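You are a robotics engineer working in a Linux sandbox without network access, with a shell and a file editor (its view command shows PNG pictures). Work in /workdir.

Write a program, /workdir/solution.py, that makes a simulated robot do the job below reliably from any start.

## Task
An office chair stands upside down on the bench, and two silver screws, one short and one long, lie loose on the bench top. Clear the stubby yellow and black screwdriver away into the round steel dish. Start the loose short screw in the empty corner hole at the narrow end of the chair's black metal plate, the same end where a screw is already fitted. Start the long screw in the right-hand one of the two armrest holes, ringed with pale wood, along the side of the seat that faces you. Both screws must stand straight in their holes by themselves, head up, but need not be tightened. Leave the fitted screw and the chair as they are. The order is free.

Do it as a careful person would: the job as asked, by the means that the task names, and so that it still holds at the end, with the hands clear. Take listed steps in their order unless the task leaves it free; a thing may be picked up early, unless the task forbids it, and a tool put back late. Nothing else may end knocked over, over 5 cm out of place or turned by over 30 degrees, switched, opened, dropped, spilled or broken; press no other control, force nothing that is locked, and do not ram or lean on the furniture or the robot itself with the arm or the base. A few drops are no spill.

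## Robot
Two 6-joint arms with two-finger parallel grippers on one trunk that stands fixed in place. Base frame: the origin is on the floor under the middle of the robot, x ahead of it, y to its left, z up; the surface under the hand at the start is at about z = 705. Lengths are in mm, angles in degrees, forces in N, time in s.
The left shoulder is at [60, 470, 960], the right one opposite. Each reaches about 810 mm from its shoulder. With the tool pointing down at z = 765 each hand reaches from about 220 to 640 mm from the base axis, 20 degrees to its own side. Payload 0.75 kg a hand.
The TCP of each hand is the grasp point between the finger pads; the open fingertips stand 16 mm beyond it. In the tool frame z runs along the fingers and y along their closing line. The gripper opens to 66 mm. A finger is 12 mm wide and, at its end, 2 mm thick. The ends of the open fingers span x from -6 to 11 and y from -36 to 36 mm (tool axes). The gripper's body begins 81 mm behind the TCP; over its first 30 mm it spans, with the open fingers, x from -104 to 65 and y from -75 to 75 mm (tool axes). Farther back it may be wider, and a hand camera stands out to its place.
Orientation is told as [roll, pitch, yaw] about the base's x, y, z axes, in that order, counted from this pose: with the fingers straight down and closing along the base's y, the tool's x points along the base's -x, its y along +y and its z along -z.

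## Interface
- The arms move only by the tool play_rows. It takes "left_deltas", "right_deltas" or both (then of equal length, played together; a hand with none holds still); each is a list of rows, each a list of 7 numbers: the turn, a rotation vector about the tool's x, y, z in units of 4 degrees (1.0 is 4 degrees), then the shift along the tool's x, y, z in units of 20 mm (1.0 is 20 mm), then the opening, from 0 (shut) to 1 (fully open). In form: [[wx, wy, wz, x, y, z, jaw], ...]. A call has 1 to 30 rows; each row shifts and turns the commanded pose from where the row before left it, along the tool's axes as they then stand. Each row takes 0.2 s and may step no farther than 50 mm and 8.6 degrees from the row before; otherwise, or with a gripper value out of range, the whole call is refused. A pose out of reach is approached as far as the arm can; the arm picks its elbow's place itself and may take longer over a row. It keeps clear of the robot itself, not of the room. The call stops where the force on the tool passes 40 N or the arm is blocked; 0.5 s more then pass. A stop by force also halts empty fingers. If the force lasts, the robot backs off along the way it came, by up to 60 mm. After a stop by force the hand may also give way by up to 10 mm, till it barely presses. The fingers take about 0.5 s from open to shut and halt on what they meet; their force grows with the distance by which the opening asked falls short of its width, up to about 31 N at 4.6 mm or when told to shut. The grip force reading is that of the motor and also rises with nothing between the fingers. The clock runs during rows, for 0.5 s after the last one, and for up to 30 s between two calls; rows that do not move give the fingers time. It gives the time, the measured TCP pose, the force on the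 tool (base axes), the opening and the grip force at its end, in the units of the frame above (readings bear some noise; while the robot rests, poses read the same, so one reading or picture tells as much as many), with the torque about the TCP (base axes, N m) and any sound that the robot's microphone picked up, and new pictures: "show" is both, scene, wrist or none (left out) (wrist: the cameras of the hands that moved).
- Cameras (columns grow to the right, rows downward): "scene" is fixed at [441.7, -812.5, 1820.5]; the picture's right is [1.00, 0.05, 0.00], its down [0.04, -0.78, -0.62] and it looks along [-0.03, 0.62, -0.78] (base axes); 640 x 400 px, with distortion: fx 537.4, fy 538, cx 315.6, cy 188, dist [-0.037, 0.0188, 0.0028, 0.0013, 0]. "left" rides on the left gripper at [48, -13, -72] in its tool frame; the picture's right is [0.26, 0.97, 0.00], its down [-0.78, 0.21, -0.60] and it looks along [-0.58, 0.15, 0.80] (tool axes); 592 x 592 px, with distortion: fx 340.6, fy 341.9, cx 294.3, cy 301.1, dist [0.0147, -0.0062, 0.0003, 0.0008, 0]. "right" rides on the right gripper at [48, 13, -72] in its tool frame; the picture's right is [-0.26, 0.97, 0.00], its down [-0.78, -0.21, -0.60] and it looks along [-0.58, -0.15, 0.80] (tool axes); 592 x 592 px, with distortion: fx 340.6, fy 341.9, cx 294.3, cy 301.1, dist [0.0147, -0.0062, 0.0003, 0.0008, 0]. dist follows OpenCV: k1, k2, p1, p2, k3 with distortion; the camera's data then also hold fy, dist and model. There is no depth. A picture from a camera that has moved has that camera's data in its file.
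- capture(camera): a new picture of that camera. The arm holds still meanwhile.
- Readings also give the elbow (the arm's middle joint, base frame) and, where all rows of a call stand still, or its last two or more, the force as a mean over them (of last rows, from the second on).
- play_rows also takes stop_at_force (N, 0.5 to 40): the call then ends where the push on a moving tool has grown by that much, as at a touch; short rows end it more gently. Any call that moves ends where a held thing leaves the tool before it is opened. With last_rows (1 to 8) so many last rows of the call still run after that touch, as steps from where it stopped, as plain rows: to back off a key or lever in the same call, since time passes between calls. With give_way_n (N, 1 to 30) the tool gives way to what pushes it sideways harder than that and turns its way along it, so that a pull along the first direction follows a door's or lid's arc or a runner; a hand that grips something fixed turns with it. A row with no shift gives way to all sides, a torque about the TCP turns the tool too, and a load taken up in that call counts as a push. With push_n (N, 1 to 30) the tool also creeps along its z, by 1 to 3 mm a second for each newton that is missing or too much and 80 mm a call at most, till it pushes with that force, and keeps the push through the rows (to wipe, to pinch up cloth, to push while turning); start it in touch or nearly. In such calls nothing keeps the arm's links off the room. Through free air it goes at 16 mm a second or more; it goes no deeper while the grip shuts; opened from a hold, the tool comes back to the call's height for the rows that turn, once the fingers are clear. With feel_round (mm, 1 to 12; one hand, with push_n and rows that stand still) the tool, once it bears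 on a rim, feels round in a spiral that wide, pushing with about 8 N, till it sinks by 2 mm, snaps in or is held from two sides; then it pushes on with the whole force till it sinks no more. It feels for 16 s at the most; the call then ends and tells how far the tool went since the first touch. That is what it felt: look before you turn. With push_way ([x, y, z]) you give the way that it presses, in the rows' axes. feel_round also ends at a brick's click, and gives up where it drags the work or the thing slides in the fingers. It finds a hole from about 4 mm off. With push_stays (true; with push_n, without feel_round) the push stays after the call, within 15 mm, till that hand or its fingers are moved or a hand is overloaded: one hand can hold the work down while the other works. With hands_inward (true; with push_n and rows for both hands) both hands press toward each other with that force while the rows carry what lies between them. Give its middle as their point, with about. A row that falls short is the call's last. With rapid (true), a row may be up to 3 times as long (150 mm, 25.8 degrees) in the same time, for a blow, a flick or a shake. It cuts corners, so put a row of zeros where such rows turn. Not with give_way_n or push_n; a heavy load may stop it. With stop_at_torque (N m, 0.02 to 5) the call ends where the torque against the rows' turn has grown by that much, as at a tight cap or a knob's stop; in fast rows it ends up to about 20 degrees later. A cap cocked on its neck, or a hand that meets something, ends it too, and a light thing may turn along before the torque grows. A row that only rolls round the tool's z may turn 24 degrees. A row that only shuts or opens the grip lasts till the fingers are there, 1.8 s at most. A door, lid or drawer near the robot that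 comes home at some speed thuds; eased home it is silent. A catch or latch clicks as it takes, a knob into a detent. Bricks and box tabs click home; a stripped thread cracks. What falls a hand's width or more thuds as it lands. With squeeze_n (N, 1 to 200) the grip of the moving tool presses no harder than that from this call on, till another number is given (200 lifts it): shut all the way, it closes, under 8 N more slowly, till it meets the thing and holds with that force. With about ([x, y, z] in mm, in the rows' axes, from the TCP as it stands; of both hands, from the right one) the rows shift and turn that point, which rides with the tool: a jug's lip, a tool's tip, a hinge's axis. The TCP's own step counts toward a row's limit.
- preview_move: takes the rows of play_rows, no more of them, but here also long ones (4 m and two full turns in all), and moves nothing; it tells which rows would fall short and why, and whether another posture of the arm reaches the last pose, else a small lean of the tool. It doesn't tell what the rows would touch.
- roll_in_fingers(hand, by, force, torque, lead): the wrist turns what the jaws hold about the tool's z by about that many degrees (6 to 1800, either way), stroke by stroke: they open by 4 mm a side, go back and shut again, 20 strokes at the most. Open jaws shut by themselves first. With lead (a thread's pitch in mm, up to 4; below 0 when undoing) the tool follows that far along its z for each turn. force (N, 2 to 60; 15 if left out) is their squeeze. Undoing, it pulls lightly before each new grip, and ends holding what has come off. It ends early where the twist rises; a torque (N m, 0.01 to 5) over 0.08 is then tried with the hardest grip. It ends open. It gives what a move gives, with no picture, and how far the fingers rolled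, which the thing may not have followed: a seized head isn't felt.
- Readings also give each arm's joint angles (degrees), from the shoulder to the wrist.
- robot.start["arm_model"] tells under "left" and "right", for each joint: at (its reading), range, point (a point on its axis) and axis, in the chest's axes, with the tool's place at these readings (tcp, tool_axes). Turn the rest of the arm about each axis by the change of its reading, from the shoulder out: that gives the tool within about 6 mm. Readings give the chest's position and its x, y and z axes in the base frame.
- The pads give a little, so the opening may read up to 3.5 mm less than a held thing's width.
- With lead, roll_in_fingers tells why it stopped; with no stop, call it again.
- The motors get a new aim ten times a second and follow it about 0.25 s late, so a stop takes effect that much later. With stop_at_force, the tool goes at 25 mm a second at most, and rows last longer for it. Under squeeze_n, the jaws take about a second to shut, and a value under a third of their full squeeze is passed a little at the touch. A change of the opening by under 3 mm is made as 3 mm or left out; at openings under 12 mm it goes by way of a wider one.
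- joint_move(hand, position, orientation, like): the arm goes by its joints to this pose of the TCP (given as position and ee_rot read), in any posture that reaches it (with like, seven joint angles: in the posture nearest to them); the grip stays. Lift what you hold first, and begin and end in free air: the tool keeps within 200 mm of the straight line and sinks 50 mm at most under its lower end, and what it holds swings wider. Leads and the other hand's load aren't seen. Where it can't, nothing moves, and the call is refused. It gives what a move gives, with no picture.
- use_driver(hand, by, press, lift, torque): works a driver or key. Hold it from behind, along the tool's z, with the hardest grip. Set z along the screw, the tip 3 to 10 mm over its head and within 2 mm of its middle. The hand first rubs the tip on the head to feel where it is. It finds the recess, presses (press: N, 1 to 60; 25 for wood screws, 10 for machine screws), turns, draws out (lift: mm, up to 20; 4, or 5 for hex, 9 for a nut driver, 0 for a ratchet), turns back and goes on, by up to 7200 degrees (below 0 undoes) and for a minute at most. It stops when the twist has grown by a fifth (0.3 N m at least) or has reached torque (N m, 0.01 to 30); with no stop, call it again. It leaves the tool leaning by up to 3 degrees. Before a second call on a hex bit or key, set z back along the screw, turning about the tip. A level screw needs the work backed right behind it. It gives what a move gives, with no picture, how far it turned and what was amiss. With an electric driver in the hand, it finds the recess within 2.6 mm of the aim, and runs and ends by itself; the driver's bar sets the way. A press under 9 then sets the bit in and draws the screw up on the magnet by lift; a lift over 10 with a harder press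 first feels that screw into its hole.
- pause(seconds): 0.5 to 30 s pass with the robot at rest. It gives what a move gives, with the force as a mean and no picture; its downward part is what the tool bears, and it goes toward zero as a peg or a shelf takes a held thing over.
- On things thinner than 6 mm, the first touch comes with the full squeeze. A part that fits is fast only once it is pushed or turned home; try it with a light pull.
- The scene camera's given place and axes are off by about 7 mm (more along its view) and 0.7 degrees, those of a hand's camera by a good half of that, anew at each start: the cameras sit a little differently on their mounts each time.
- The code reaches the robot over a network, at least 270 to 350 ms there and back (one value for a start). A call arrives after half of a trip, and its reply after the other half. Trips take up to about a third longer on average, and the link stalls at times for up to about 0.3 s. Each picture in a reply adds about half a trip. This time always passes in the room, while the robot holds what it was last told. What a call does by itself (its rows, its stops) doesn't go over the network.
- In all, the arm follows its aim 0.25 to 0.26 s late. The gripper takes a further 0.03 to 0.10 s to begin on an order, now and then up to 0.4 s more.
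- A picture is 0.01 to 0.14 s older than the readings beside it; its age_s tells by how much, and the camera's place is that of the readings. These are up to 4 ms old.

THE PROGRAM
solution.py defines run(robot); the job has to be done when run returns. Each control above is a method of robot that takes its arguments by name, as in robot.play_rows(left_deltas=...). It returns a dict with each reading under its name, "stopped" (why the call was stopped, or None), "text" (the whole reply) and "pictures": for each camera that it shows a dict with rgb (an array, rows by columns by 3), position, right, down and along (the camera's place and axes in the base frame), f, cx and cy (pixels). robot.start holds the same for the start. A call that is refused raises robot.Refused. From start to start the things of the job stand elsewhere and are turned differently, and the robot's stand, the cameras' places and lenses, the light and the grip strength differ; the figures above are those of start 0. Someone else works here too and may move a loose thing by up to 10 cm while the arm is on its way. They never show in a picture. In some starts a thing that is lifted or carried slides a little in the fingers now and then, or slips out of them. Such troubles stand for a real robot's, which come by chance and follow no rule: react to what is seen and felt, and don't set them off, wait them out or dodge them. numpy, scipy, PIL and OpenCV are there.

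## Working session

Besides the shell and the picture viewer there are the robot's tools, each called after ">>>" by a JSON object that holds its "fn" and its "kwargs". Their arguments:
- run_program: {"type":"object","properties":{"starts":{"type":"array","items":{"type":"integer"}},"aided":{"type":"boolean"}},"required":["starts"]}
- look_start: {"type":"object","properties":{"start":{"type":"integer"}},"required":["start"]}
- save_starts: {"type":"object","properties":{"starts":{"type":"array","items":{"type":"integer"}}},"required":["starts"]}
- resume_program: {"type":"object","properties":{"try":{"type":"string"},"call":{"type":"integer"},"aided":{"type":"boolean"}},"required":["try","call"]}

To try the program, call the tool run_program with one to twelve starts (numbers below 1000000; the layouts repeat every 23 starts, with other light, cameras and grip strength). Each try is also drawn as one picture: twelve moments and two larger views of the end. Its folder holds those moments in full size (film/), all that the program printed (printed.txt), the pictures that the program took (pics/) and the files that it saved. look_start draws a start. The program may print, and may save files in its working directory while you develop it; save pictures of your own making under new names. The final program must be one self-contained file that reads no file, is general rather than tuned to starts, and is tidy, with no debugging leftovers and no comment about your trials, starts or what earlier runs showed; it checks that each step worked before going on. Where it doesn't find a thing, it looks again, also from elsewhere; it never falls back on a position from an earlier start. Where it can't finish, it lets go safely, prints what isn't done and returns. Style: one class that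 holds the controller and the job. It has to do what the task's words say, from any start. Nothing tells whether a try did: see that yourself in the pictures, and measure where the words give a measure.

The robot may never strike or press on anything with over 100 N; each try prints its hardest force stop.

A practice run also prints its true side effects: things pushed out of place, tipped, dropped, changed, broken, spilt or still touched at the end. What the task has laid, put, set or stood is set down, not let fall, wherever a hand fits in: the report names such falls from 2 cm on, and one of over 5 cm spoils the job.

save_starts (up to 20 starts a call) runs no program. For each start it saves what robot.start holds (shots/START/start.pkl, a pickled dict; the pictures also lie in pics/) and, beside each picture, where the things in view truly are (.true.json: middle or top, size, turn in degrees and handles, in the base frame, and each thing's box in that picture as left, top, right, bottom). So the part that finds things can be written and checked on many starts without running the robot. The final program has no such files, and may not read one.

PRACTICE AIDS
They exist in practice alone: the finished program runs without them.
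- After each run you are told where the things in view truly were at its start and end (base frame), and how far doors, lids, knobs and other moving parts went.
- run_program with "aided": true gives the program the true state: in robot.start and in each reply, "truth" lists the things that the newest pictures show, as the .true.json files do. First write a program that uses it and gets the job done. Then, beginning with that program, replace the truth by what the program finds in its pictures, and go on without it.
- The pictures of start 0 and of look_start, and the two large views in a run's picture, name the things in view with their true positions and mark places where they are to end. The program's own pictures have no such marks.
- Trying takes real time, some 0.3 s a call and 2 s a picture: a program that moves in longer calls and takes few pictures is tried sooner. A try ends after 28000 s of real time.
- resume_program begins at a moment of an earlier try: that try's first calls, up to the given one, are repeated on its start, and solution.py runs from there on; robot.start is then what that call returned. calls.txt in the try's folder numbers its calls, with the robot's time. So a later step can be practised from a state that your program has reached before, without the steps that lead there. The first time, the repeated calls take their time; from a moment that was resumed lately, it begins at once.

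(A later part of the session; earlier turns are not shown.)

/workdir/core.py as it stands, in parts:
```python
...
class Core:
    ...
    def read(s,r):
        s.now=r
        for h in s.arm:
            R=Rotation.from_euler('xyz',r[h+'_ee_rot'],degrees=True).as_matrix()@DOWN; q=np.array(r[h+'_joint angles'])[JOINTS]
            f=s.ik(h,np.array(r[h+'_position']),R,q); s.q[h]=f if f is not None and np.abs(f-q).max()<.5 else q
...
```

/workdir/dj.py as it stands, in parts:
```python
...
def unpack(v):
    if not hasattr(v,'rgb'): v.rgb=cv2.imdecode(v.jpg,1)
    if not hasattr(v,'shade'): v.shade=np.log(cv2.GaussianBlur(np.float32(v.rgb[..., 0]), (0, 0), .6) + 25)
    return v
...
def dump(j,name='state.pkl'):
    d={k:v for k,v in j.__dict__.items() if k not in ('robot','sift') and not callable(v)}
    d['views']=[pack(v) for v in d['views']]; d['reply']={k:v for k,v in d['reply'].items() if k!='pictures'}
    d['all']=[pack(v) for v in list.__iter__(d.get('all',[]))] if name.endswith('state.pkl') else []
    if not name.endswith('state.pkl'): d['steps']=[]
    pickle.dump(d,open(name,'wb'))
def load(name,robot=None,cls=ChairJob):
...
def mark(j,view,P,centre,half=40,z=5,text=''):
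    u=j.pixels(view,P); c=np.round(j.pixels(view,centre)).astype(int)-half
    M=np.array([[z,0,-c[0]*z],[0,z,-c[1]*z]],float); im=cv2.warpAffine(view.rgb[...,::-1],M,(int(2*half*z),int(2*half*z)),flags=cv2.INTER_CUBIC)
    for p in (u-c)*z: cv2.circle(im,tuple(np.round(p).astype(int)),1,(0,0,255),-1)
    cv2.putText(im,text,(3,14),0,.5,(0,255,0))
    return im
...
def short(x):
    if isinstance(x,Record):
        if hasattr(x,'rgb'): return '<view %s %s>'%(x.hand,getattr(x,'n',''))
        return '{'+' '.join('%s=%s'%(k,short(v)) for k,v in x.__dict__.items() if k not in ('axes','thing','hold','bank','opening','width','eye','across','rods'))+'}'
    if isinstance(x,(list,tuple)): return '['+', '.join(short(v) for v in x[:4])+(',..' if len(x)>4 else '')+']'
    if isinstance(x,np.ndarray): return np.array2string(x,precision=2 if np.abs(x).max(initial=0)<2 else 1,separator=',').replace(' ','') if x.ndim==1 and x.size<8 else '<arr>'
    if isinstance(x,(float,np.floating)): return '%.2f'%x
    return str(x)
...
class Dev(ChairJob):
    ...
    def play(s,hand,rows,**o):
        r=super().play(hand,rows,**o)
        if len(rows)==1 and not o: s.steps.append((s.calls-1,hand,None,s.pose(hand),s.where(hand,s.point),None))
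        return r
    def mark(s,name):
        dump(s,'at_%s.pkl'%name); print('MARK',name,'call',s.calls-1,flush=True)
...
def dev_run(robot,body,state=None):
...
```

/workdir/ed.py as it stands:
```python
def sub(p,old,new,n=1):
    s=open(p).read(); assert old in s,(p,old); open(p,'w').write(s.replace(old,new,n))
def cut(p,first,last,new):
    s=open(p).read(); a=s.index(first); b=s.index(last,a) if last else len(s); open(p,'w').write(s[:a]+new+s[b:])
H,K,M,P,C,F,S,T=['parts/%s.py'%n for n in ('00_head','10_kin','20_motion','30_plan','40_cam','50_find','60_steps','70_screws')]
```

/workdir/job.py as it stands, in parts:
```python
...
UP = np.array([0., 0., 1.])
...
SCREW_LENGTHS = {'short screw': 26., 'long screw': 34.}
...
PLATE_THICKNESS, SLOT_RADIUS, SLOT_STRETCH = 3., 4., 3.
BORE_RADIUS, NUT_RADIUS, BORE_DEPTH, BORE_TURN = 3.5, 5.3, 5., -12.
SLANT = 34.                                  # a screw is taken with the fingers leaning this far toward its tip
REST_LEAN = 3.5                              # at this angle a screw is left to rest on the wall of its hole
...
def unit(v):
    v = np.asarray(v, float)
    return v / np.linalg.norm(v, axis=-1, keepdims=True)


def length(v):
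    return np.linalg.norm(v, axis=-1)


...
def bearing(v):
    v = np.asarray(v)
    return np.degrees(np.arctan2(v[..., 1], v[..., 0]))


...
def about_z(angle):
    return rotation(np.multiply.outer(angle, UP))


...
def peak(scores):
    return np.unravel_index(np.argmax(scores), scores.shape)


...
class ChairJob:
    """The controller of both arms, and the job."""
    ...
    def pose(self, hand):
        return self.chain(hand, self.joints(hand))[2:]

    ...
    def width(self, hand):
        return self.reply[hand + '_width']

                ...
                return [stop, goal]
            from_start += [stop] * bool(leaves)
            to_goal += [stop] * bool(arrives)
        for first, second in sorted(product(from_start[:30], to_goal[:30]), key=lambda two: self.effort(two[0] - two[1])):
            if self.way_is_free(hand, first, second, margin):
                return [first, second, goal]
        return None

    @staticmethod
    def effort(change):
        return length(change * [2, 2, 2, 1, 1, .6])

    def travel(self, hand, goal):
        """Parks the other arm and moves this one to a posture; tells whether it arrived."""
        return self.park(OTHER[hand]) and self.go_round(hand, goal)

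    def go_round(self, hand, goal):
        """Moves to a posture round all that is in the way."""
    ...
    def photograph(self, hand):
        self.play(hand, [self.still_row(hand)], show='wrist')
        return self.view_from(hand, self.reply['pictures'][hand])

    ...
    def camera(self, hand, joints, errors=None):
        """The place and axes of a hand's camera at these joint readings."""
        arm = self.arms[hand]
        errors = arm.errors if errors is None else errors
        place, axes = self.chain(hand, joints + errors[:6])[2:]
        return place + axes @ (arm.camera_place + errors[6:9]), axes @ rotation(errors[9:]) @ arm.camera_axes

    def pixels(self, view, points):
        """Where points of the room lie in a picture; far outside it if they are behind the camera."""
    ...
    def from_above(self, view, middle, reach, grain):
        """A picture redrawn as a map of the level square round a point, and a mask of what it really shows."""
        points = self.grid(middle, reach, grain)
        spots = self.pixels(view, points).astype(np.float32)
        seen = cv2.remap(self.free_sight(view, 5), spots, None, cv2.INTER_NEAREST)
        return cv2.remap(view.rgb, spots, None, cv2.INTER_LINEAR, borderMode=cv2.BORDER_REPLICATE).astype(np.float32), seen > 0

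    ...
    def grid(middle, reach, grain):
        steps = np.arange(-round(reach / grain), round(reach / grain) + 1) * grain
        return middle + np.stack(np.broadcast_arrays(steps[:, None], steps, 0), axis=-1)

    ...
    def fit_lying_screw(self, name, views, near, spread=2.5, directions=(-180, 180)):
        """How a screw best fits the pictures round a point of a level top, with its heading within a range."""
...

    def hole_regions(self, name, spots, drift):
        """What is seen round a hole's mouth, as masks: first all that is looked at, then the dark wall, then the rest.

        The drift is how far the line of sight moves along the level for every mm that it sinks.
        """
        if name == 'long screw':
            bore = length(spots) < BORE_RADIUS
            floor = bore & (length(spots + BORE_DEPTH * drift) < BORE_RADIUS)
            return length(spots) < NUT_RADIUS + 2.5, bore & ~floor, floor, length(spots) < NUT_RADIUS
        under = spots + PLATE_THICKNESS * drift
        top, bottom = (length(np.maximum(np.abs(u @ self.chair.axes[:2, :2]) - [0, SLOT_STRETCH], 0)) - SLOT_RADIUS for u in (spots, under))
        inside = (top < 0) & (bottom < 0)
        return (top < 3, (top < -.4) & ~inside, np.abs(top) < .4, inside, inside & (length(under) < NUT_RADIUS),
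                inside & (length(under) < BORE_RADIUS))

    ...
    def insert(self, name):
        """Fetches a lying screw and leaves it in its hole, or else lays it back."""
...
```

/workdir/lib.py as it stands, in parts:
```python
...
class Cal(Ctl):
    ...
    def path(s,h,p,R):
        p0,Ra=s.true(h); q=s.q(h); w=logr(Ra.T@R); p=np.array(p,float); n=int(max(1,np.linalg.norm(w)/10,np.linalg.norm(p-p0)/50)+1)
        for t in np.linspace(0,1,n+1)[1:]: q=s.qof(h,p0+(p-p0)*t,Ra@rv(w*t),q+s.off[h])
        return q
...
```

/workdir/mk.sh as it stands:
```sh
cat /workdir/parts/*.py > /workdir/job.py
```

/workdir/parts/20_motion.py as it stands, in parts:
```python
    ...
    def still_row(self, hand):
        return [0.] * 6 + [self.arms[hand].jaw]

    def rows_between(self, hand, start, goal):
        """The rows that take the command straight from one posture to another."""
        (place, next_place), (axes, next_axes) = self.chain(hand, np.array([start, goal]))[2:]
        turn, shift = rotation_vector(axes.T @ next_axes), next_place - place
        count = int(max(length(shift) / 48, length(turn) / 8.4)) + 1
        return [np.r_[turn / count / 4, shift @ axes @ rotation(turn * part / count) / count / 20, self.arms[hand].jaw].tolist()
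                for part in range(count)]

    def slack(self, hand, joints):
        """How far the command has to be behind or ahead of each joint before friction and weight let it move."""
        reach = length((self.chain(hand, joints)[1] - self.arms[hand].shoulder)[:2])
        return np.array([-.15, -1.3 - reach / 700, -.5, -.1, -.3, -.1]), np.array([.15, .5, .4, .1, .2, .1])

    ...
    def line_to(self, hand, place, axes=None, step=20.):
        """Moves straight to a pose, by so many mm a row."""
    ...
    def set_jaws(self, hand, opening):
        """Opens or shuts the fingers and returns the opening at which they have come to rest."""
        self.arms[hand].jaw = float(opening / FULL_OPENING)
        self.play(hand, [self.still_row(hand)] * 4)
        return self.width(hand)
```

```bash
cd /workdir; grep -l roll_in runs/*/calls.txt; ls runs | tr '\n' ' '; cat dx.py; cat shots/0/pics/000_scene.true.json | head -c 3000
```

```text
runs/022_start23/calls.txt
runs/025_start23/calls.txt
003_start0 004_start0 005_start0 005_start23 005_start46 006_start23 007_start23 008_start23 009_start23 010_start23 011_start23 012_start23 013_start23 014_start23 015_start23 016_start23 017_start23 018_start23 019_start23 020_start23 021_start23 022_start23 023_start23 024_start23 025_start23 026_start23 027_start0 027_start1 027_start15 027_start2 027_start20 027_start4 027_start5 027_start9 028_start0 028_start1 028_start15 028_start2 028_start20 028_start4 028_start5 028_start9 029_start1 029_start9 030_start9 031_start9 032_start9 033_start9 034_start9 035_start14 035_start3 036_start3 037_start3 038_start3 039_start3 040_start3 041_start3 042_start3 043_start3 044_start3 045_start3 046_start1 046_start14 046_start2 046_start3 046_start4 046_start9 047_start3 048_start3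 049_start3 050_start3 051_start9 052_start1 053_start1 054_start1 055_start25 055_start26 055_start28 055_start32 from dj import *
class Lab:
    def __init__(s,j,hand,name,tip,axis,ref):
        s.j,s.h,s.name,s.ref=j,hand,name,np.array(ref,float); s.hold=Record(name=name,tip=np.array(tip,float),axis=unit(axis),tips=[]); j.arms[hand].jaw=0.; j.working=hand
        s.fw=heading(bearing(j.pose(hand)[1][:,2])); s.B=np.array([s.fw,np.cross(UP,s.fw),UP]).T; s.arm=j.arms[hand]
    def tip(s): return (s.j.where(s.h,s.hold.tip)-s.ref)@s.B
    def at(s,f,y,z): return s.ref+s.B@[f,y,z]
    def say(s,tag,photo=False):
        j=s.j; t=''
        if photo:
            v=j.photograph(s.h); p,R=j.pose(s.h)
            fit=ChairJob.fit_upright_screw(j,s.name,v,p+R@s.hold.tip,R@s.hold.axis); tp,cl=ChairJob.find_tip(j,v,fit.tip,fit.axis)
            d=(tp-p-R@s.hold.tip)
            tr=[(t['centre'],t['tilt']) for t in v.truth or [] if t['name']==s.name and t['centre'][2]>783]
            t='seen side %.1f up %.1f lean %.1f cl %.2f %s'%(d@s.B[:,1],d[2],fit.lean,cl,tr)
        print(tag,'@%d'%(j.calls-1),short(s.tip()),'dq',np.round(s.arm.command-s.arm.joints,2),'F',np.round(np.array(j.reply[s.h+'_ft_force'])@s.B,1),t,flush=True)
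    def jac(s):
        j=s.j; P,A=j.chain(s.h,j.joints(s.h)+np.r_[np.zeros((1,6)),np.eye(6)/100])[2:]
        return ((P+A@s.hold.tip)[1:]-j.where(s.h,s.hold.tip))@s.B*100
    def go(s,dqs,**o):
        rows=[]; c=s.arm.command; base=c.copy()
        for dq in dqs: rows+=s.j.rows_between(s.h,c,base+dq); c=base+dq
        s.arm.command=c; return s.j.play(s.h,rows,**o)
    def wrist(s,dy,dz):
        j=s.j; P,A=j.chain(s.h,j.joints(s.h)+np.r_[np.zeros((1,6)),np.eye(6)/100])[2:]
        roll=rotation_vector(A[1:]@A[0].T)@s.fw*100; J=s.jac()
        return np.r_[0,0,0,np.linalg.solve(np.c_[J[3:,1:],roll[3:]].T,[dy,dz,0])]
    def free(s): return s.tip()+(s.arm.command-s.arm.joints-s.off)[3:]@s.jac()[3:]
    def sweep(s,y0,press,amp,until,top=0,step=.8,n=25,photo=False):
        a,j=s.arm,s.j
        for k in range(n):
            f=s.free(); J=s.jac(); ahead=a.joints+j.slack(s.h,a.joints)[1]
            base=np.r_[0,max(a.command[1],ahead[1]-.3)-step/J[1,2]-a.command[1],0,0,0,0]
            base=base+s.wrist(.7*(y0-f[1]),.7*(top-press-f[2]))
            s.go([base+s.wrist(amp*w,0) for w in (1,1,-1,-1,0,0)]); p=s.tip()
            print('   @%d'%(j.calls-1),short(p),'free',short(s.free()),'j2 %.2f j3 %.2f lead %.2f'%(a.joints[1],a.joints[2],(a.command-a.joints)[1]),flush=True)
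            if photo and k%3==2: s.say('   photo',1)
            if p[0]>until or p[2]<top-5: break
    def zero(s,n=3):
        a=s.arm; ds=[]
        for k in range(n):
            s.go([s.wrist(w*1.5,0) for w in (1,-1,0,0)]); ds.append(a.command-a.joints)
        s.off=np.mean(ds,0); print('off',np.round(np.array(ds)[:,3:]@s.jac()[3:],1).tolist())
{"time_s": 0.0, "things": [{"name": "stubby screwdriver", "centre": [515.0, -56.0, 801.0], "size": [31.0, 31.0, 98.0], "yaw": -17.0, "tilt": 90, "foot_top_z": [785.0, 816.0], "box": [338, 191, 377, 213]}, {"name": "screw dish", "centre": [298.0, -227.0, 718.0], "size": [138.0, 138.0, 26.0], "yaw": 56.0, "tilt": 0, "foot_top_z": [705.0, 731.0], "box": [232, 255, 292, 310]}, {"name": "short screw", "centre": [364.0, 169.0, 710.0], "size": [13.0, 13.0, 26.0], "yaw": 0.0, "tilt": 81, "foot_top_z": [700.0, 720.0], "box": [297, 154, 303, 161]}, {"name": "near left plate hole", "top": [641.0, 80.0, 780.0], "size": [7.0, 7.0], "yaw": -102.0}, {"name": "long screw", "centre": [335.0, 86.0, 710.0], "size": [13.0, 13.0, 34.0], "yaw": -90.0, "tilt": 84, "foot_top_z": [700.0, 720.0], "box": [282, 176, 294, 184]}, {"name": "near right armrest hole", "top": [510.0, -65.0, 780.0], "size": [7.0, 7.0], "yaw": -102.0}, {"name": "castor", "centre": [399.0, -2.0, 1167.0], "size": [54.0, 46.0, 81.0], "yaw": -102.0, "tilt": 0, "foot_top_z": [1126.0, 1207.0], "box": [292, 43, 323, 75]}, {"name": "castor socket", "centre": [567.0, -296.0, 1135.0], "moves": "turns", "axis": [0.0, 0.0, 1.0], "pivot": [567.0, -296.0, 1146.0], "now": 0.0, "shut_open": [0.0, 360.0], "box": [401, 192, 413, 201]}, {"name": "castor", "centre": [645.0, 251.0, 1167.0], "size": [54.0, 46.0, 81.0], "yaw": -102.0, "tilt": 0, "foot_top_z": [1126.0, 1207.0], "box": [415, -25, 441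, 3]}, {"name": "gas lift", "centre": [700.0, -27.0, 1061.0], "moves": "slides", "axis": [0.0, 0.0, 1.0], "now": -0.0, "shut_open": [-100.0, 0.0], "box": [447, 73, 481, 155]}, {"name": "five-star base", "centre": [700.0, -27.0, 1120.0], "moves": "turns", "axis": [0.0, 0.0, 1.0], "pivot": [700.0, -27.0, 1086.0], "now": -0.0, "shut_open": [0.0, 360.0], "box": [303, -1, 629, 213]}, {"name": "tension knob", "centre": [700.0, -101.0, 852.0], "handles": [[700.0, -104.0, 864.0]], "moves": "turns", "axis": [0.0, 0.23, -0.97], "pivot": [700.0, -91.0, 807.0], "now": 360.0, "shut_open": [0.0, 1440.0], "box": [428, 193, 459, 225]}]}
```

```bash
cd /workdir; python3 - <<'E'
from ed import *
sub(H,"BORE_RADIUS, NUT_RADIUS, BORE_DEPTH, BORE_TURN = 3.5, 5.3, 5., -12.","BORE_RADIUS, NUT_RADIUS, BORE_DEPTH, BORE_TURN = 3.6, 5., 5., -12.")
cut(F,"    def hole_regions(","    @staticmethod\n    def crossing",'''    def nut_scores(self, picture, spots):
        """How well the edges round each point of a map follow the two circles of a nut in the wood."""
        shades = np.log(cv2.GaussianBlur(picture, (0, 0), 1) + 25)
        down, across = np.gradient(np.dstack([shades.mean(2), 1.5 * (shades[..., 0] - shades[..., 2])]), HOLE_GRAIN, axis=(0, 1))
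        edges = ((down + 1j * across) ** 2).sum(-1) / ((down ** 2 + across ** 2).sum(-1) + .01)
        rings = sum(np.exp(-((length(spots) - radius) / .3) ** 2) for radius in (BORE_RADIUS, NUT_RADIUS))
        rings = rings / rings.sum() * np.exp(2j * np.radians(bearing(spots)))
        return cv2.filter2D(edges.real, -1, rings.real) + cv2.filter2D(edges.imag, -1, rings.imag)

    def slot_scores(self, picture, spots, view, near):
        """How well the shades round each point of a map are accounted for by a dark-walled slot with a nut under it."""
        sight = near - self.camera(view.hand, view.joints)[0]
        under = spots - PLATE_THICKNESS * sight[:2] / sight[2]
        top, bottom = (length(np.maximum(np.abs(u @ self.chair.axes[:2, :2]) - [0, SLOT_STRETCH], 0)) - SLOT_RADIUS
                       for u in (spots, under))
        window, inside = top < 3, (top < 0) & (bottom < 0)
        regions = [(top < -.4) & ~inside, np.abs(top) < .4] + [inside & (length(under) < radius) for radius in (99, NUT_RADIUS, BORE_RADIUS)]
        blur = np.exp(-.8 * length(spots @ (self.pixels(view, near + np.eye(3)[:2]) - self.pixels(view, near))) ** 2)
        layers = [np.ones(window.shape), spots[..., 0], spots[..., 1]]
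        layers += [cv2.filter2D(np.float64(region), -1, blur / blur.sum()) for region in regions if region.sum() > 20]
        basis, mixing = np.linalg.qr(np.array(layers)[:, window].T)
        kernels = np.zeros((len(layers), *window.shape))
        kernels[:, window] = basis.T
        shades = np.log(np.float64(picture) + 25)
        shares = np.array([cv2.filter2D(shades, -1, kernel) for kernel in kernels])
        total = cv2.filter2D((shades ** 2).sum(-1), -1, np.float64(window)) - (shares[:3] ** 2).sum((0, -1))
        dark_wall = np.tensordot(np.linalg.pinv(mixing)[3], shares.sum(-1), 1) < 0
        return dark_wall * (shares[3:] ** 2).sum((0, -1)) / (total + .005 * window.sum())

    def find_hole(self, name, view, near, reach):
        """The line of sight to a screw's hole, and its place on the level of the point near it; None if it isn't seen."""
        spots, points = self.grid(np.zeros(3), 11, HOLE_GRAIN)[..., :2], self.grid(near, reach + 11, HOLE_GRAIN)
        picture, seen = self.from_above(view, near, reach + 11, HOLE_GRAIN)
        score = self.nut_scores(picture, spots) / .38 if name == 'long screw' else self.slot_scores(picture, spots, view, near) / .5
        score *= (length(points - near) < reach) & ndimage.minimum_filter(seen, int(14 / HOLE_GRAIN))
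        eye, place = self.camera(view.hand, view.joints)[0], points[peak(score)]
        return Record(eye=eye, way=unit(place - eye), place=place, score=score.max()) if score.max() > 1 else None

''')
sub(H,"SLANT = 34. ","HOLE_GRAIN = .2                              # of the maps on which the holes are looked for\nSLANT = 34. ")
E
sh mk.sh; cat > t55.py <<'E'
from dj import *
data=pickle.load(open('holes.pkl','rb')); j=ChairJob.__new__(ChairJob); out={'short screw':[],'long screw':[]}
for d in data:
    j.arms=d.arms; j.chair=d.chair; v=unpack(d.view); j.arms[v.hand].errors=v.errors
    a=j.find_hole(d.name,v,d.P,20)
    if not a or length(a.place-d.P)>5: print(d.run,d.name,v.n,short(a))
    else: out[d.name].append(a.score)
for k,v in out.items(): print(k,np.percentile(v,[0,5,50]))
E
python3 t55.py
cat > solution.py <<'E'
import sys; sys.path.insert(0,'/workdir')
from dj import *
def body(j):
    j.calls=406; h=j.taken_from.hand; name=j.taken_from.thing.name; j.arms[h].jaw=0.
    p0=j.pose(h)[0]
    def say(tag):
        v=j.photograph(h); print(tag,j.calls-1,'w',j.width(h),short(j.pose(h)[0]-p0),[(t['centre'],t['tilt'],t['yaw']) for t in v.truth if t['name']==name and t['centre'][2]>783],flush=True)
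    say('held'); place,axes=j.pose(h)
    for w in (20,36):
        j.set_jaws(h,w); say('jaws %d'%w)
    j.line_to(h,place-20*axes[:,2]+20*UP,step=8); say('back')
    j.robot.pause(seconds=20); say('wait')
def run(robot): dev_run(robot,body,state='/workdir/runs/055_start28/at_c405.pkl')
E
```

```text
046_start2 short screw 31 None
055_start28 long screw 22 {way=[-0.53,-0.78,-0.34] place=[400.3,-200.4,785.5] score=1.07}
short screw [1.12 1.26 1.48]
long screw [1.16 1.5  1.93]
```

>>> {"fn": "resume_program", "kwargs": {"try": "055_start28", "call": 405, "aided": true}}

```text
start 28: the program ran to its end; ended at 765 s after 9 calls; force stops 0; side effects: none; picture: runs/056_start28/film.png
truly, at the start (base frame, mm): stubby screwdriver middle [396.0, -191.0, 801.0], turned -62.0 degrees; screw dish middle [223.0, -42.0, 718.0], turned 61.0 degrees; short screw middle [447.0, 74.0, 710.0], turned -45.0 degrees; near left plate hole top [581.0, -184.0, 780.0], turned -147.0 degrees; long screw middle [368.0, 37.0, 710.0], turned -135.0 degrees; near right armrest hole top [385.0, -194.0, 780.0], turned -147.0 degrees; castor middle [354.0, -70.0, 1167.0], turned -148.0 degrees; gas lift middle [547.0, -302.0, 1061.0], slid to -0.0 (shut -100.0, open 0.0); five-star base middle [547.0, -302.0, 1120.0], turned to -0.5 degrees (shut 0.0, open 360.0); tension knob middle [494.0, -354.0, 852.0], turned to 360.0 degrees (shut 0.0, open 1440.0); tilt housing middle [542.0, -307.0, 840.0], turned to -0.0 degrees (shut 0.0, open 12.0); tilt mechanism middle [551.0, -297.0, 803.0], turned -135.0 degrees; height lever middle [633.0, -353.0, 845.0], turned to -0.0 degrees (shut 0.0, open 12.0); chair seat middle [569.0, -305.0, 745.0], turned -147.0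 degrees; short screw middle [664.0, -268.0, 779.0], turned -127.0 degrees; red screwdriver middle [663.0, -177.0, 800.0], turned 129.0 degrees
truly, at the end (base frame, mm): stubby screwdriver middle [220.0, -49.0, 726.0], turned -47.0 degrees; screw dish middle [223.0, -42.0, 718.0], turned 61.0 degrees; short screw middle [581.0, -187.0, 793.0], turned 117.0 degrees; near left plate hole top [580.0, -185.0, 780.0], turned -147.0 degrees; long screw middle [368.0, 37.0, 710.0], turned -135.0 degrees; near right armrest hole top [385.0, -194.0, 780.0], turned -147.0 degrees; tilt housing middle [542.0, -307.0, 840.0], turned to -0.0 degrees (shut 0.0, open 12.0); tilt mechanism middle [551.0, -297.0, 803.0], turned -135.0 degrees; chair seat middle [569.0, -305.0, 745.0], turned -147.0 degrees; short screw middle [664.0, -268.0, 779.0], turned -127.0 degrees; red screwdriver middle [663.0, -177.0, 800.0], turned 129.0 degrees; tension knob middle [494.0, -354.0, 852.0], turned to 360.0 degrees (shut 0.0, open 1440.0); height lever middle [633.0, -353.0, 845.0], turned to -0.0 degrees (shut 0.0, open 12.0); gas lift middle [546.0, -302.0, 1061.0], slid to -0.1 (shut -100.0, open 0.0); five-star base middle [546.0, -302.0, 1120.0], turned to -0.5 degrees (shut 0.0, open 360.0); castor middle [354.0, -70.0, 1167.0], turned -148.0 degrees
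truly, parts that move: gas lift slides from -100 (shut) to 0 (open) mm: -0 at the start, -0.1 to -0 on the way, -0.1 at the end; five-star base turns from 0 (shut) to 360 (open) degrees: -0.5 at the start, -0.5 to -0.5 on the way, -0.5 at the end; tension knob turns from 0 (shut) to 1440 (open) degrees: 360 at the start, 360 to 360 on the way, 360 at the end; tilt housing turns from 0 (shut) to 12 (open) degrees: -0 at the start, -0 to -0 on the way, -0 at the end; height lever turns from 0 (shut) to 12 (open) degrees: -0 at the start, -0 to -0 on the way, -0 at the end
39 s
```

```bash
cd /workdir; grep -v set_jaws runs/056_start28/log.txt; python3 - <<'E'
import cv2,glob,numpy as np
fs=sorted(glob.glob('/workdir/runs/056_start28/pics/*_[lr]*.png'))[-5:]
print(fs)
ims=[cv2.imread(f) for f in fs]
cv2.imwrite('/workdir/v.png',np.hstack([cv2.resize(i[150:450,130:400],None,fx=1.3,fy=1.3) for i in ims]))
E
```

```text
held 406 w 11.5 [-0.1,0.,0.] [([579.0, -185.0, 793.0], 2, 113.0)]
jaws 20 408 w 20.5 [-3.6,-0.9,-4.5] [([581.0, -187.0, 793.0], 13, 117.0)]
jaws 36 410 w 35.5 [-1.2,0.1,-2.4] [([581.0, -187.0, 793.0], 13, 117.0)]
back 412 w 36.5 [-16.7,6.9,17.6] [([581.0, -187.0, 793.0], 13, 117.0)]
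wait 413 w 36.5 [-15.5,9.7,25.5] [([581.0, -187.0, 793.0], 13, 117.0)]
['/workdir/runs/056_start28/pics/453_right.png', '/workdir/runs/056_start28/pics/455_right.png', '/workdir/runs/056_start28/pics/457_right.png', '/workdir/runs/056_start28/pics/459_right.png', '/workdir/runs/056_start28/pics/462_right.png']
```

View /workdir/v.png

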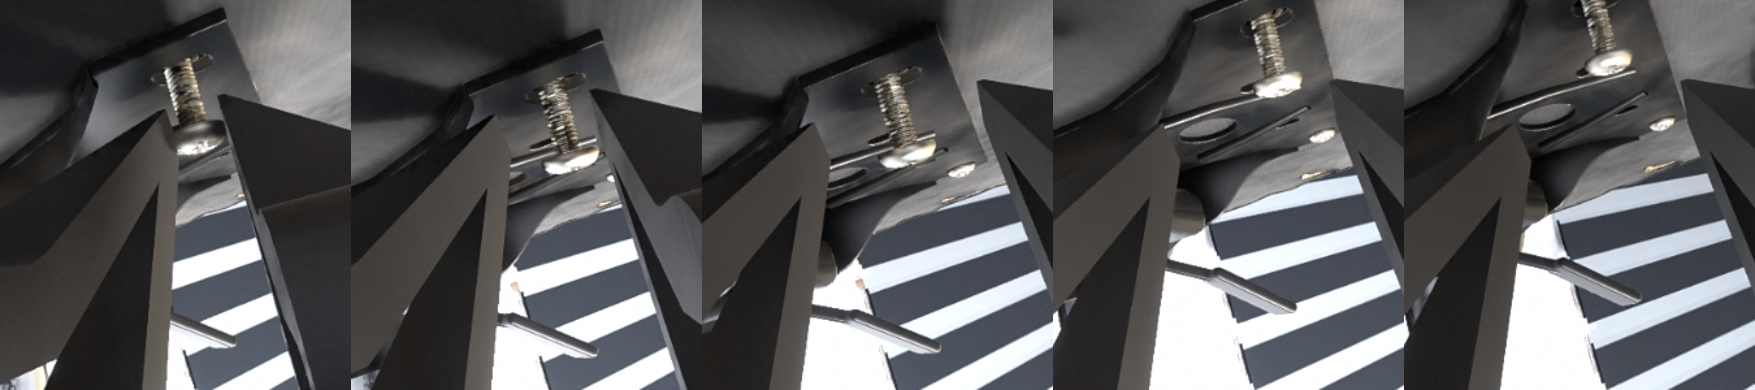

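```bash
cd /workdir; cat > rel.py <<'E'
import sys; sys.path.insert(0,'/workdir')
from dj import *
import pickle
def setup(j,state):
    h=j.taken_from.hand; name=j.taken_from.thing.name; arm=j.arms[h]
    arm.command=pickle.load(open(state,'rb'))['arms'][h].command
    p0=j.pose(h)[0]; B=about_z(bearing(j.pose(h)[1][:,2]))
    def say(tag):
        v=j.photograph(h); print(tag,j.calls-1,'w',j.width(h),'F',j.reply[h+'_grasp_force'],short((j.pose(h)[0]-p0)@B),'lead',np.round(arm.command-arm.joints,2),[(t['centre'],t['tilt']) for t in v.truth if t['name']==name and t['centre'][2]>783],flush=True)
    return h,arm,say
E
cat > solution.py <<'E'
import sys; sys.path.insert(0,'/workdir')
from rel import *
ST='/workdir/runs/055_start28/at_c405.pkl'
def body(j):
    j.calls=406; h,arm,say=setup(j,ST)
    say('held'); place,axes=j.pose(h)
    aim=arm.command.copy(); aim[:3]=(arm.joints+np.mean(j.slack(h,arm.joints),0))[:3]
    j.play(h,j.rows_between(h,arm.command,aim)+[j.still_row(h)]*5); arm.command=aim
    say('slack'); say('slack')
    for w in (15,20,36):
        j.set_jaws(h,w); say('jaws %d'%w)
    j.robot.pause(seconds=20); say('wait')
def run(robot): dev_run(robot,body,state=ST)
E
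```

```text
(no output)
```

>>> {"fn": "resume_program", "kwargs": {"try": "055_start28", "call": 405, "aided": true}}

```text
start 28: the program ran to its end; ended at 769 s after 12 calls; force stops 0; side effects: none; picture: runs/057_start28/film.png
truly, at the start (base frame, mm): stubby screwdriver middle [396.0, -191.0, 801.0], turned -62.0 degrees; screw dish middle [223.0, -42.0, 718.0], turned 61.0 degrees; short screw middle [447.0, 74.0, 710.0], turned -45.0 degrees; near left plate hole top [581.0, -184.0, 780.0], turned -147.0 degrees; long screw middle [368.0, 37.0, 710.0], turned -135.0 degrees; near right armrest hole top [385.0, -194.0, 780.0], turned -147.0 degrees; castor middle [354.0, -70.0, 1167.0], turned -148.0 degrees; gas lift middle [547.0, -302.0, 1061.0], slid to -0.0 (shut -100.0, open 0.0); five-star base middle [547.0, -302.0, 1120.0], turned to -0.5 degrees (shut 0.0, open 360.0); tension knob middle [494.0, -354.0, 852.0], turned to 360.0 degrees (shut 0.0, open 1440.0); tilt housing middle [542.0, -307.0, 840.0], turned to -0.0 degrees (shut 0.0, open 12.0); tilt mechanism middle [551.0, -297.0, 803.0], turned -135.0 degrees; height lever middle [633.0, -353.0, 845.0], turned to -0.0 degrees (shut 0.0, open 12.0); chair seat middle [569.0, -305.0, 745.0], turned -147.0 degrees; short screw middle [664.0, -268.0, 779.0], turned -127.0 degrees; red screwdriver middle [663.0, -177.0, 800.0], turned 129.0 degrees
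truly, at the end (base frame, mm): stubby screwdriver middle [220.0, -49.0, 726.0], turned -47.0 degrees; screw dish middle [223.0, -42.0, 718.0], turned 61.0 degrees; short screw middle [578.0, -186.0, 792.0], turned 123.0 degrees; near left plate hole top [580.0, -185.0, 780.0], turned -147.0 degrees; long screw middle [368.0, 37.0, 710.0], turned -135.0 degrees; near right armrest hole top [385.0, -194.0, 780.0], turned -147.0 degrees; tilt mechanism middle [551.0, -297.0, 803.0], turned -135.0 degrees; chair seat middle [569.0, -305.0, 745.0], turned -147.0 degrees; tilt housing middle [542.0, -307.0, 840.0], turned to -0.0 degrees (shut 0.0, open 12.0); short screw middle [664.0, -268.0, 779.0], turned -127.0 degrees; red screwdriver middle [663.0, -177.0, 800.0], turned 129.0 degrees; height lever middle [633.0, -353.0, 845.0], turned to -0.0 degrees (shut 0.0, open 12.0); tension knob middle [494.0, -354.0, 852.0], turned to 360.0 degrees (shut 0.0, open 1440.0); gas lift middle [546.0, -302.0, 1061.0], slid to -0.1 (shut -100.0, open 0.0); five-star base middle [546.0, -302.0, 1120.0], turned to -0.5 degrees (shut 0.0, open 360.0); castor middle [354.0, -70.0, 1167.0], turned -148.0 degrees
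truly, parts that move: gas lift slides from -100 (shut) to 0 (open) mm: -0 at the start, -0.1 to -0 on the way, -0.1 at the end; five-star base turns from 0 (shut) to 360 (open) degrees: -0.5 at the start, -0.5 to -0.5 on the way, -0.5 at the end; tension knob turns from 0 (shut) to 1440 (open) degrees: 360 at the start, 360 to 360 on the way, 360 at the end; tilt housing turns from 0 (shut) to 12 (open) degrees: -0 at the start, -0 to -0 on the way, -0 at the end; height lever turns from 0 (shut) to 12 (open) degrees: -0 at the start, -0 to -0 on the way, -0 at the end
48 s
```

```bash
cd /workdir; grep -v set_jaws runs/057_start28/log.txt
```

```text
held 406 w 11.5 F 28.0 [-0.07,-0.07,0.] lead [-0.05  1.2  -0.68  1.25  0.81 -0.82] [([579.0, -185.0, 793.0], 2)]
slack 408 w 11.5 F 28.0 [-0.8,-2.9,0.7] lead [ 0.01 -0.03 -1.3   1.09  1.15 -1.21] [([578.0, -185.0, 793.0], 10)]
slack 409 w 11.5 F 27.9 [-0.9,-2.9,0.7] lead [ 0.03  0.01 -1.34  0.99  1.2  -1.17] [([578.0, -185.0, 793.0], 11)]
jaws 15 411 w 15.4 F 0.0 [-2.1,-5.2,-0.3] lead [ 0.05  0.01 -1.24  0.16  0.63 -0.71] [([578.0, -186.0, 792.0], 16)]
jaws 20 413 w 20.5 F 0.0 [-2.1,-5.3,-0.1] lead [ 0.03  0.04 -1.3   0.27  0.6  -0.78] [([578.0, -186.0, 792.0], 16)]
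jaws 36 415 w 36.5 F 0.1 [-2.,-5.5,0.1] lead [ 0.04  0.09 -1.37  0.27  0.62 -0.78] [([578.0, -186.0, 792.0], 16)]
wait 416 w 36.5 F 0.1 [-2.1,-5.6,1.1] lead [ 0.    0.2  -1.44  0.35  0.53 -0.79] [([578.0, -186.0, 792.0], 16)]
```

```bash
cd /workdir; for r in 25 26 28 32; do echo == $r; grep -n -B7 "pick_up = None" runs/055_start$r/log.txt | grep -v "set_jaws\|find_dish\|find\[\|come_down\|^--" | sed 's/tip=.*}/}/; s/name=//' | tr -s ' ' | cut -c1-150 | head -40; done
```

```text
== 25
57- see_again = {short screw place=[315.8,117.6,705.] heading=58.04 score=0.14 } @141 2s
58- sink[[305.7,101.4,719.7]] = [307.,100.6,721.4] @158 13s
60- see_again = None @159 1s
61- straddle = None @159 19s
63: pick_up = None @161 33s
73- locate = {short screw place=[313.8,119.2,705.] heading=58.45 score=0.14 } @167 10s
74- >pick_up @167
76- see_again = None @172 1s
77- straddle = None @172 2s
79: pick_up = None @174 13s
361- >lay_handy @767
362- plan_transfer = [{hand=left place=[295.4,32.7,721.] cost=1.50 entry=[61.7,39.3,80.4,0.,60.3,-136.8]}, {hand=left place=[329.8,117.,721.] cost=5.6
363- >pick_up @767
365- see_again = None @772 2s
366- straddle = None @772 3s
368: pick_up = None @774 22s
381- locate = {short screw place=[482.9,13.9,785.] heading=-90.12 score=0.19 } @816 172s
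382- >pick_up @816
384- see_again = None @821 2s
385- straddle = None @821 3s
387: pick_up = None @823 18s
407- locate = {short screw place=[555.4,-154.3,785.] heading=24.87 score=0.22 } @838 21s
408- >pick_up @838
410- see_again = None @843 2s
411- straddle = None @843 3s
413: pick_up = None @845 20s
430- >lay_handy @858
431- plan_transfer = [{hand=right place=[542.9,-157.8,804.2] cost=3.19 entry=[35.5,42.7,58.,-8.,70.1,-48.8]}, {hand=right place=[263.8,-75.,724.5] cos
432- >pick_up @858
434- see_again = None @862 2s
435- straddle = None @862 3s
437: pick_up = None @864 12s
446- >lay_handy @868
447- plan_transfer = [{hand=right place=[551.5,-157.9,804.2] cost=4.08 entry=[34.8,44.2,55.2,-7.4,71.,-52.5]}, {hand=right place=[269.8,-27.,724.5] co
448- >pick_up @868
450- see_again = None @872 2s
451- straddle = None @872 3s
453: pick_up = None @874 13s
464- see_again = {short screw place=[456.6,-120.8,785.] heading=80.66 score=0.09 } @883 2s
465- sink[[453.5,-139.7,799.7]] = [453.4,-138.1,800.2] @904 28s
== 26
265- >lay_handy @666
266- plan_transfer = [{hand=left place=[623.6,99.9,806.7] cost=8.05 entry=[33.1,47.2,56.4,1.,38.8,-21.5]}, {hand=left place=[542.3,49.7,807.] cost=5.4
267- >pick_up @666
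269- see_again = None @670 2s
270- straddle = None @670 4s
272: pick_up = None @672 14s
295- sink[[678.6,156.5,803.2]] = [678.5,155.,803.6] @764 29s
297- see_again = {long screw place=[701.4,154.7,782.] heading=8.69 score=0.13 } @765 3s
298- straddle = {long screw place=[701.4,154.7,782.] heading=8.69 score=0.13 } @765 150s
302: pick_up = None @769 176s
== 28
1735- see_again = {long screw place=[331.3,-215.6,781.] heading=11.08 score=0.08 } @3046 3s
1736- sink[[314.7,-216.8,801.7]] = [315.9,-216.1,802.8] @3059 16s
1738- see_again = None @3060 3s
1739- straddle = None @3060 70s
1741: pick_up = None @3062 82s
1750- >lay_handy @3067
1751- plan_transfer = [{hand=right place=[372.1,-204.,806.6] cost=4.87 entry=[49.6,8.3,118.2,-31.3,38.7,41.]}, {hand=right place=[256.6,-482.1,726.9] 
1752- >pick_up @3067
1754- see_again = None @3071 2s
1755- straddle = None @3071 3s
1757: pick_up = None @3073 13s
== 32
983- locate = {short screw place=[252.7,64.8,705.] heading=116.39 score=0.18 } @1860 10s
984- >pick_up @1860
986- see_again = None @1864 2s
987- straddle = None @1864 3s
989: pick_up = None @1866 10s
1008- locate = {short screw place=[252.9,65.,705.] heading=115.88 score=0.21 } @1879 11s
1009- >pick_up @1879
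1011- see_again = None @1883 2s
1012- straddle = None @1883 3s
1014: pick_up = None @1885 10s
1033- locate = {short screw place=[252.6,65.1,705.] heading=116.01 score=0.23 } @1898 11s
1034- >pick_up @1898
1036- see_again = None @1902 2s
1037- straddle = None @1902 3s
1039: pick_up = None @1904 11s
1058- locate = {short screw place=[252.8,64.7,705.] heading=115.59 score=0.22 } @1917 10s
1059- >pick_up @1917
1061- see_again = None @1921 2s
1062- straddle = None @1921 3s
1064: pick_up = None @1923 11s
1083- locate = {short screw place=[252.8,64.9,705.] heading=117.38 score=0.21 } @1936 10s
1084- >pick_up @1936
1086- see_again = None @1940 2s
1087- straddle = None @1940 3s
1089: pick_up = None @1942 11s
1105- locate = {short screw place=[252.9,65.,705.] heading=116.42 score=0.21 } @1955 10s
1106- >pick_up @1955
1108- see_again = None @1959 2s
1109- straddle = None @1959 3s
1111: pick_up = None @1961 11s
1133- see_again = {short screw place=[253.4,64.8,702.6] heading=118.00 score=0.12 } @2007 2s
1134- sink[[262.4,47.8,717.2]] = [261.7,47.8,717.] @2025 17s
1136- see_again = None @2026 1s
1137- straddle = None @2026 56s
1139: pick_up = None @2028 63s
1158- locate = {short screw place=[253.9,65.2,705.] heading=116.15 score=0.19 } @2041 11s
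1159- >pick_up @2041
1161- see_again = None @2045 2s
1162- straddle = None @2045 3s
1164: pick_up = None @2047 12s
```

```bash
cd /workdir; cat > t56.py <<'E'
from dj import *
import re
ims=[]
for r,calls in (('055_start25',[141,159,172,772]),('055_start32',[1860,1864,2007,2026])):
    j=load('runs/%s/state.pkl'%r)
    # map views to calls through the order of pictures
    pics=sorted([f for f in os.listdir('runs/%s/pics'%r) if f.endswith('.png') and 'scene' not in f],key=lambda f:(int(f.split('_')[0]),f))
    print(len(pics),len(j.all))
    log=open('runs/%s/log.txt'%r).read()
    known=[(int(m.group(2)),int(m.group(1))) for m in re.finditer(r'find_hole\[<view \w+ (\d+)>\] = .* @(\d+)',log)]
    print(known[:3],[pics[k[1]] for k in known[:3]], known[-1],pics[known[-1][1]])
E
python3 t56.py; sed -n '395,407p' runs/055_start28/calls.txt; wc -l runs/055_start28/calls.txt;  ls runs/055_start28/pics | grep -c png; tail -3 runs/055_start28/calls.txt;  ls runs/055_start28/pics | sort -n | tail -2
```

```text
195 195
[(126, 22), (128, 23), (131, 24)] ['155_left.png', '157_left.png', '161_right.png'] (1165, 180) 1232_right.png
366 366
[(117, 22), (119, 23), (122, 24)] ['146_left.png', '149_left.png', '153_right.png'] (1711, 289) 1783_left.png
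395 720.0 s play_rows
396 721.1 s play_rows
397 722.4 s play_rows
398 723.6 s play_rows
399 724.7 s play_rows
400 725.7 s play_rows
401 727.0 s play_rows
402 728.3 s play_rows
403 729.5 s play_rows
404 730.8 s play_rows
405 731.8 s play_rows
406 734.0 s play_rows
407 735.9 s play_rows
3399 runs/055_start28/calls.txt
584
3397 5493.0 s play_rows
3398 5494.1 s play_rows
3399 5502.9 s play_rows
3483_right.json
3483_right.png
```

```bash
cd /workdir; cat > t56.py <<'E'
from dj import *
import glob
data=[]
for f in sorted(glob.glob('runs/04[6-9]*/state.pkl')+glob.glob('runs/05[0-5]*/state.pkl')):
    j=load(f); n=0; seen={}
    for v in list.__iter__(j.all):
        j.arms[v.hand].errors=v.errors; eye,ax=j.camera(v.hand,v.joints)
        if v.width<20: continue
        for t in v.truth or []:
            c=np.array(t['centre'])
            if t['name'] in SCREW_LENGTHS and t['tilt']>70 and length(c-eye)<200 and unit(c-eye)@ax[:,2]>.8:
                key=(t['name'],tuple(np.round(c/8)),tuple(np.round(eye/15)))
                if key in seen: continue
                seen[key]=1; n+=1
                data.append(Record(run=f.split('/')[1],name=t['name'],view=v,c=c,arms=j.arms,chair=j.chair,bench=j.bench,last_seen=j.last_seen))
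    print(f,n)
pickle.dump(data,open('lying.pkl','wb')); print(len(data))
E
python3 t56.py; cat > t57.py <<'E'
from dj import *
data=pickle.load(open('lying.pkl','rb')); j=ChairJob.__new__(ChairJob); j.random=np.random.default_rng(0); res=[]
for i,d in enumerate(data):
    j.arms=d.arms; j.chair=d.chair; j.bench=d.bench; j.last_seen=d.last_seen; v=unpack(Record(**d.view.__dict__)); j.arms[v.hand].errors=v.errors
    near=np.r_[d.c[:2],705 if d.c[2]<750 else 785]
    a=j.fit_lying_screw(d.name,[v],near,6.)
    res.append((a,mark(j,v,np.array([a.tip,a.grip]),a.place,half=70,z=1.4,text='%d %s %s %.2f'%(i,d.run[:3]+d.run[9:],d.name[0],a.score))))
pickle.dump(res,open('lying_res.pkl','wb'))
s=np.array([r[0].score for r in res]); print(np.percentile(s,[0,5,10,25,50,75]))
o=np.argsort(s)[:40]
cv2.imwrite('v.png',np.vstack([np.hstack([res[i][1] for i in o[k:k+8]]) for k in range(0,40,8)]))
E
time python3 t57.py
```

```text
Traceback (most recent call last):
  File "/workdir/t56.py", line 10, in <module>
    c=np.array(t['centre'])
               ~^^^^^^^^^^
KeyError: 'centre'
Traceback (most recent call last):
  File "/workdir/t57.py", line 2, in <module>
    data=pickle.load(open('lying.pkl','rb')); j=ChairJob.__new__(ChairJob); j.random=np.random.default_rng(0); res=[]
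                     ~~~~^^^^^^^^^^^^^^^^^^
FileNotFoundError: [Errno 2] No such file or directory: 'lying.pkl'

real	0m0.300s
user	0m0.461s
sys	0m0.044s
```

View /workdir/v.png

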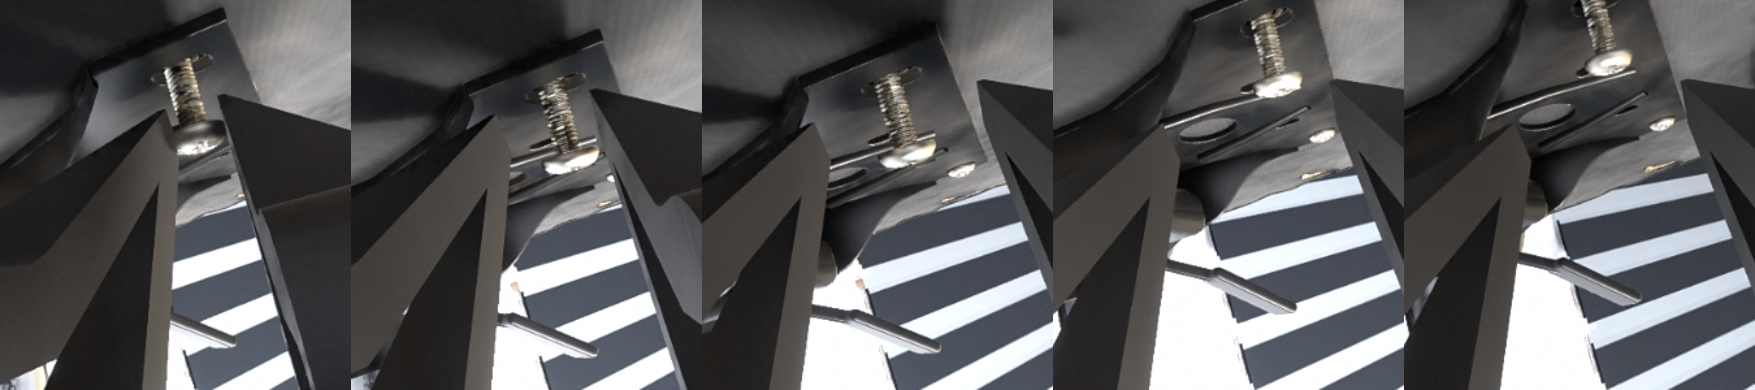

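```bash
cd /workdir; sed -i "s/c=np.array(t\['centre'\])/c=np.array(t.get('centre',[0,0,0]))/" t56.py; python3 t56.py; time python3 t57.py
```

```text
runs/046_start1/state.pkl 27
runs/046_start14/state.pkl 33
runs/046_start2/state.pkl 20
runs/046_start3/state.pkl 28
runs/046_start4/state.pkl 30
runs/046_start9/state.pkl 46
runs/047_start3/state.pkl 0
runs/048_start3/state.pkl 0
runs/049_start3/state.pkl 0
runs/050_start3/state.pkl 0
runs/051_start9/state.pkl 0
runs/052_start1/state.pkl 0
runs/053_start1/state.pkl 0
runs/054_start1/state.pkl 10
runs/055_start25/state.pkl 24
runs/055_start26/state.pkl 17
runs/055_start28/state.pkl 64
runs/055_start32/state.pkl 31
330
[0.02 0.09 0.12 0.14 0.18 0.24]
real	0m35.097s
user	0m32.909s
sys	0m2.383s
```

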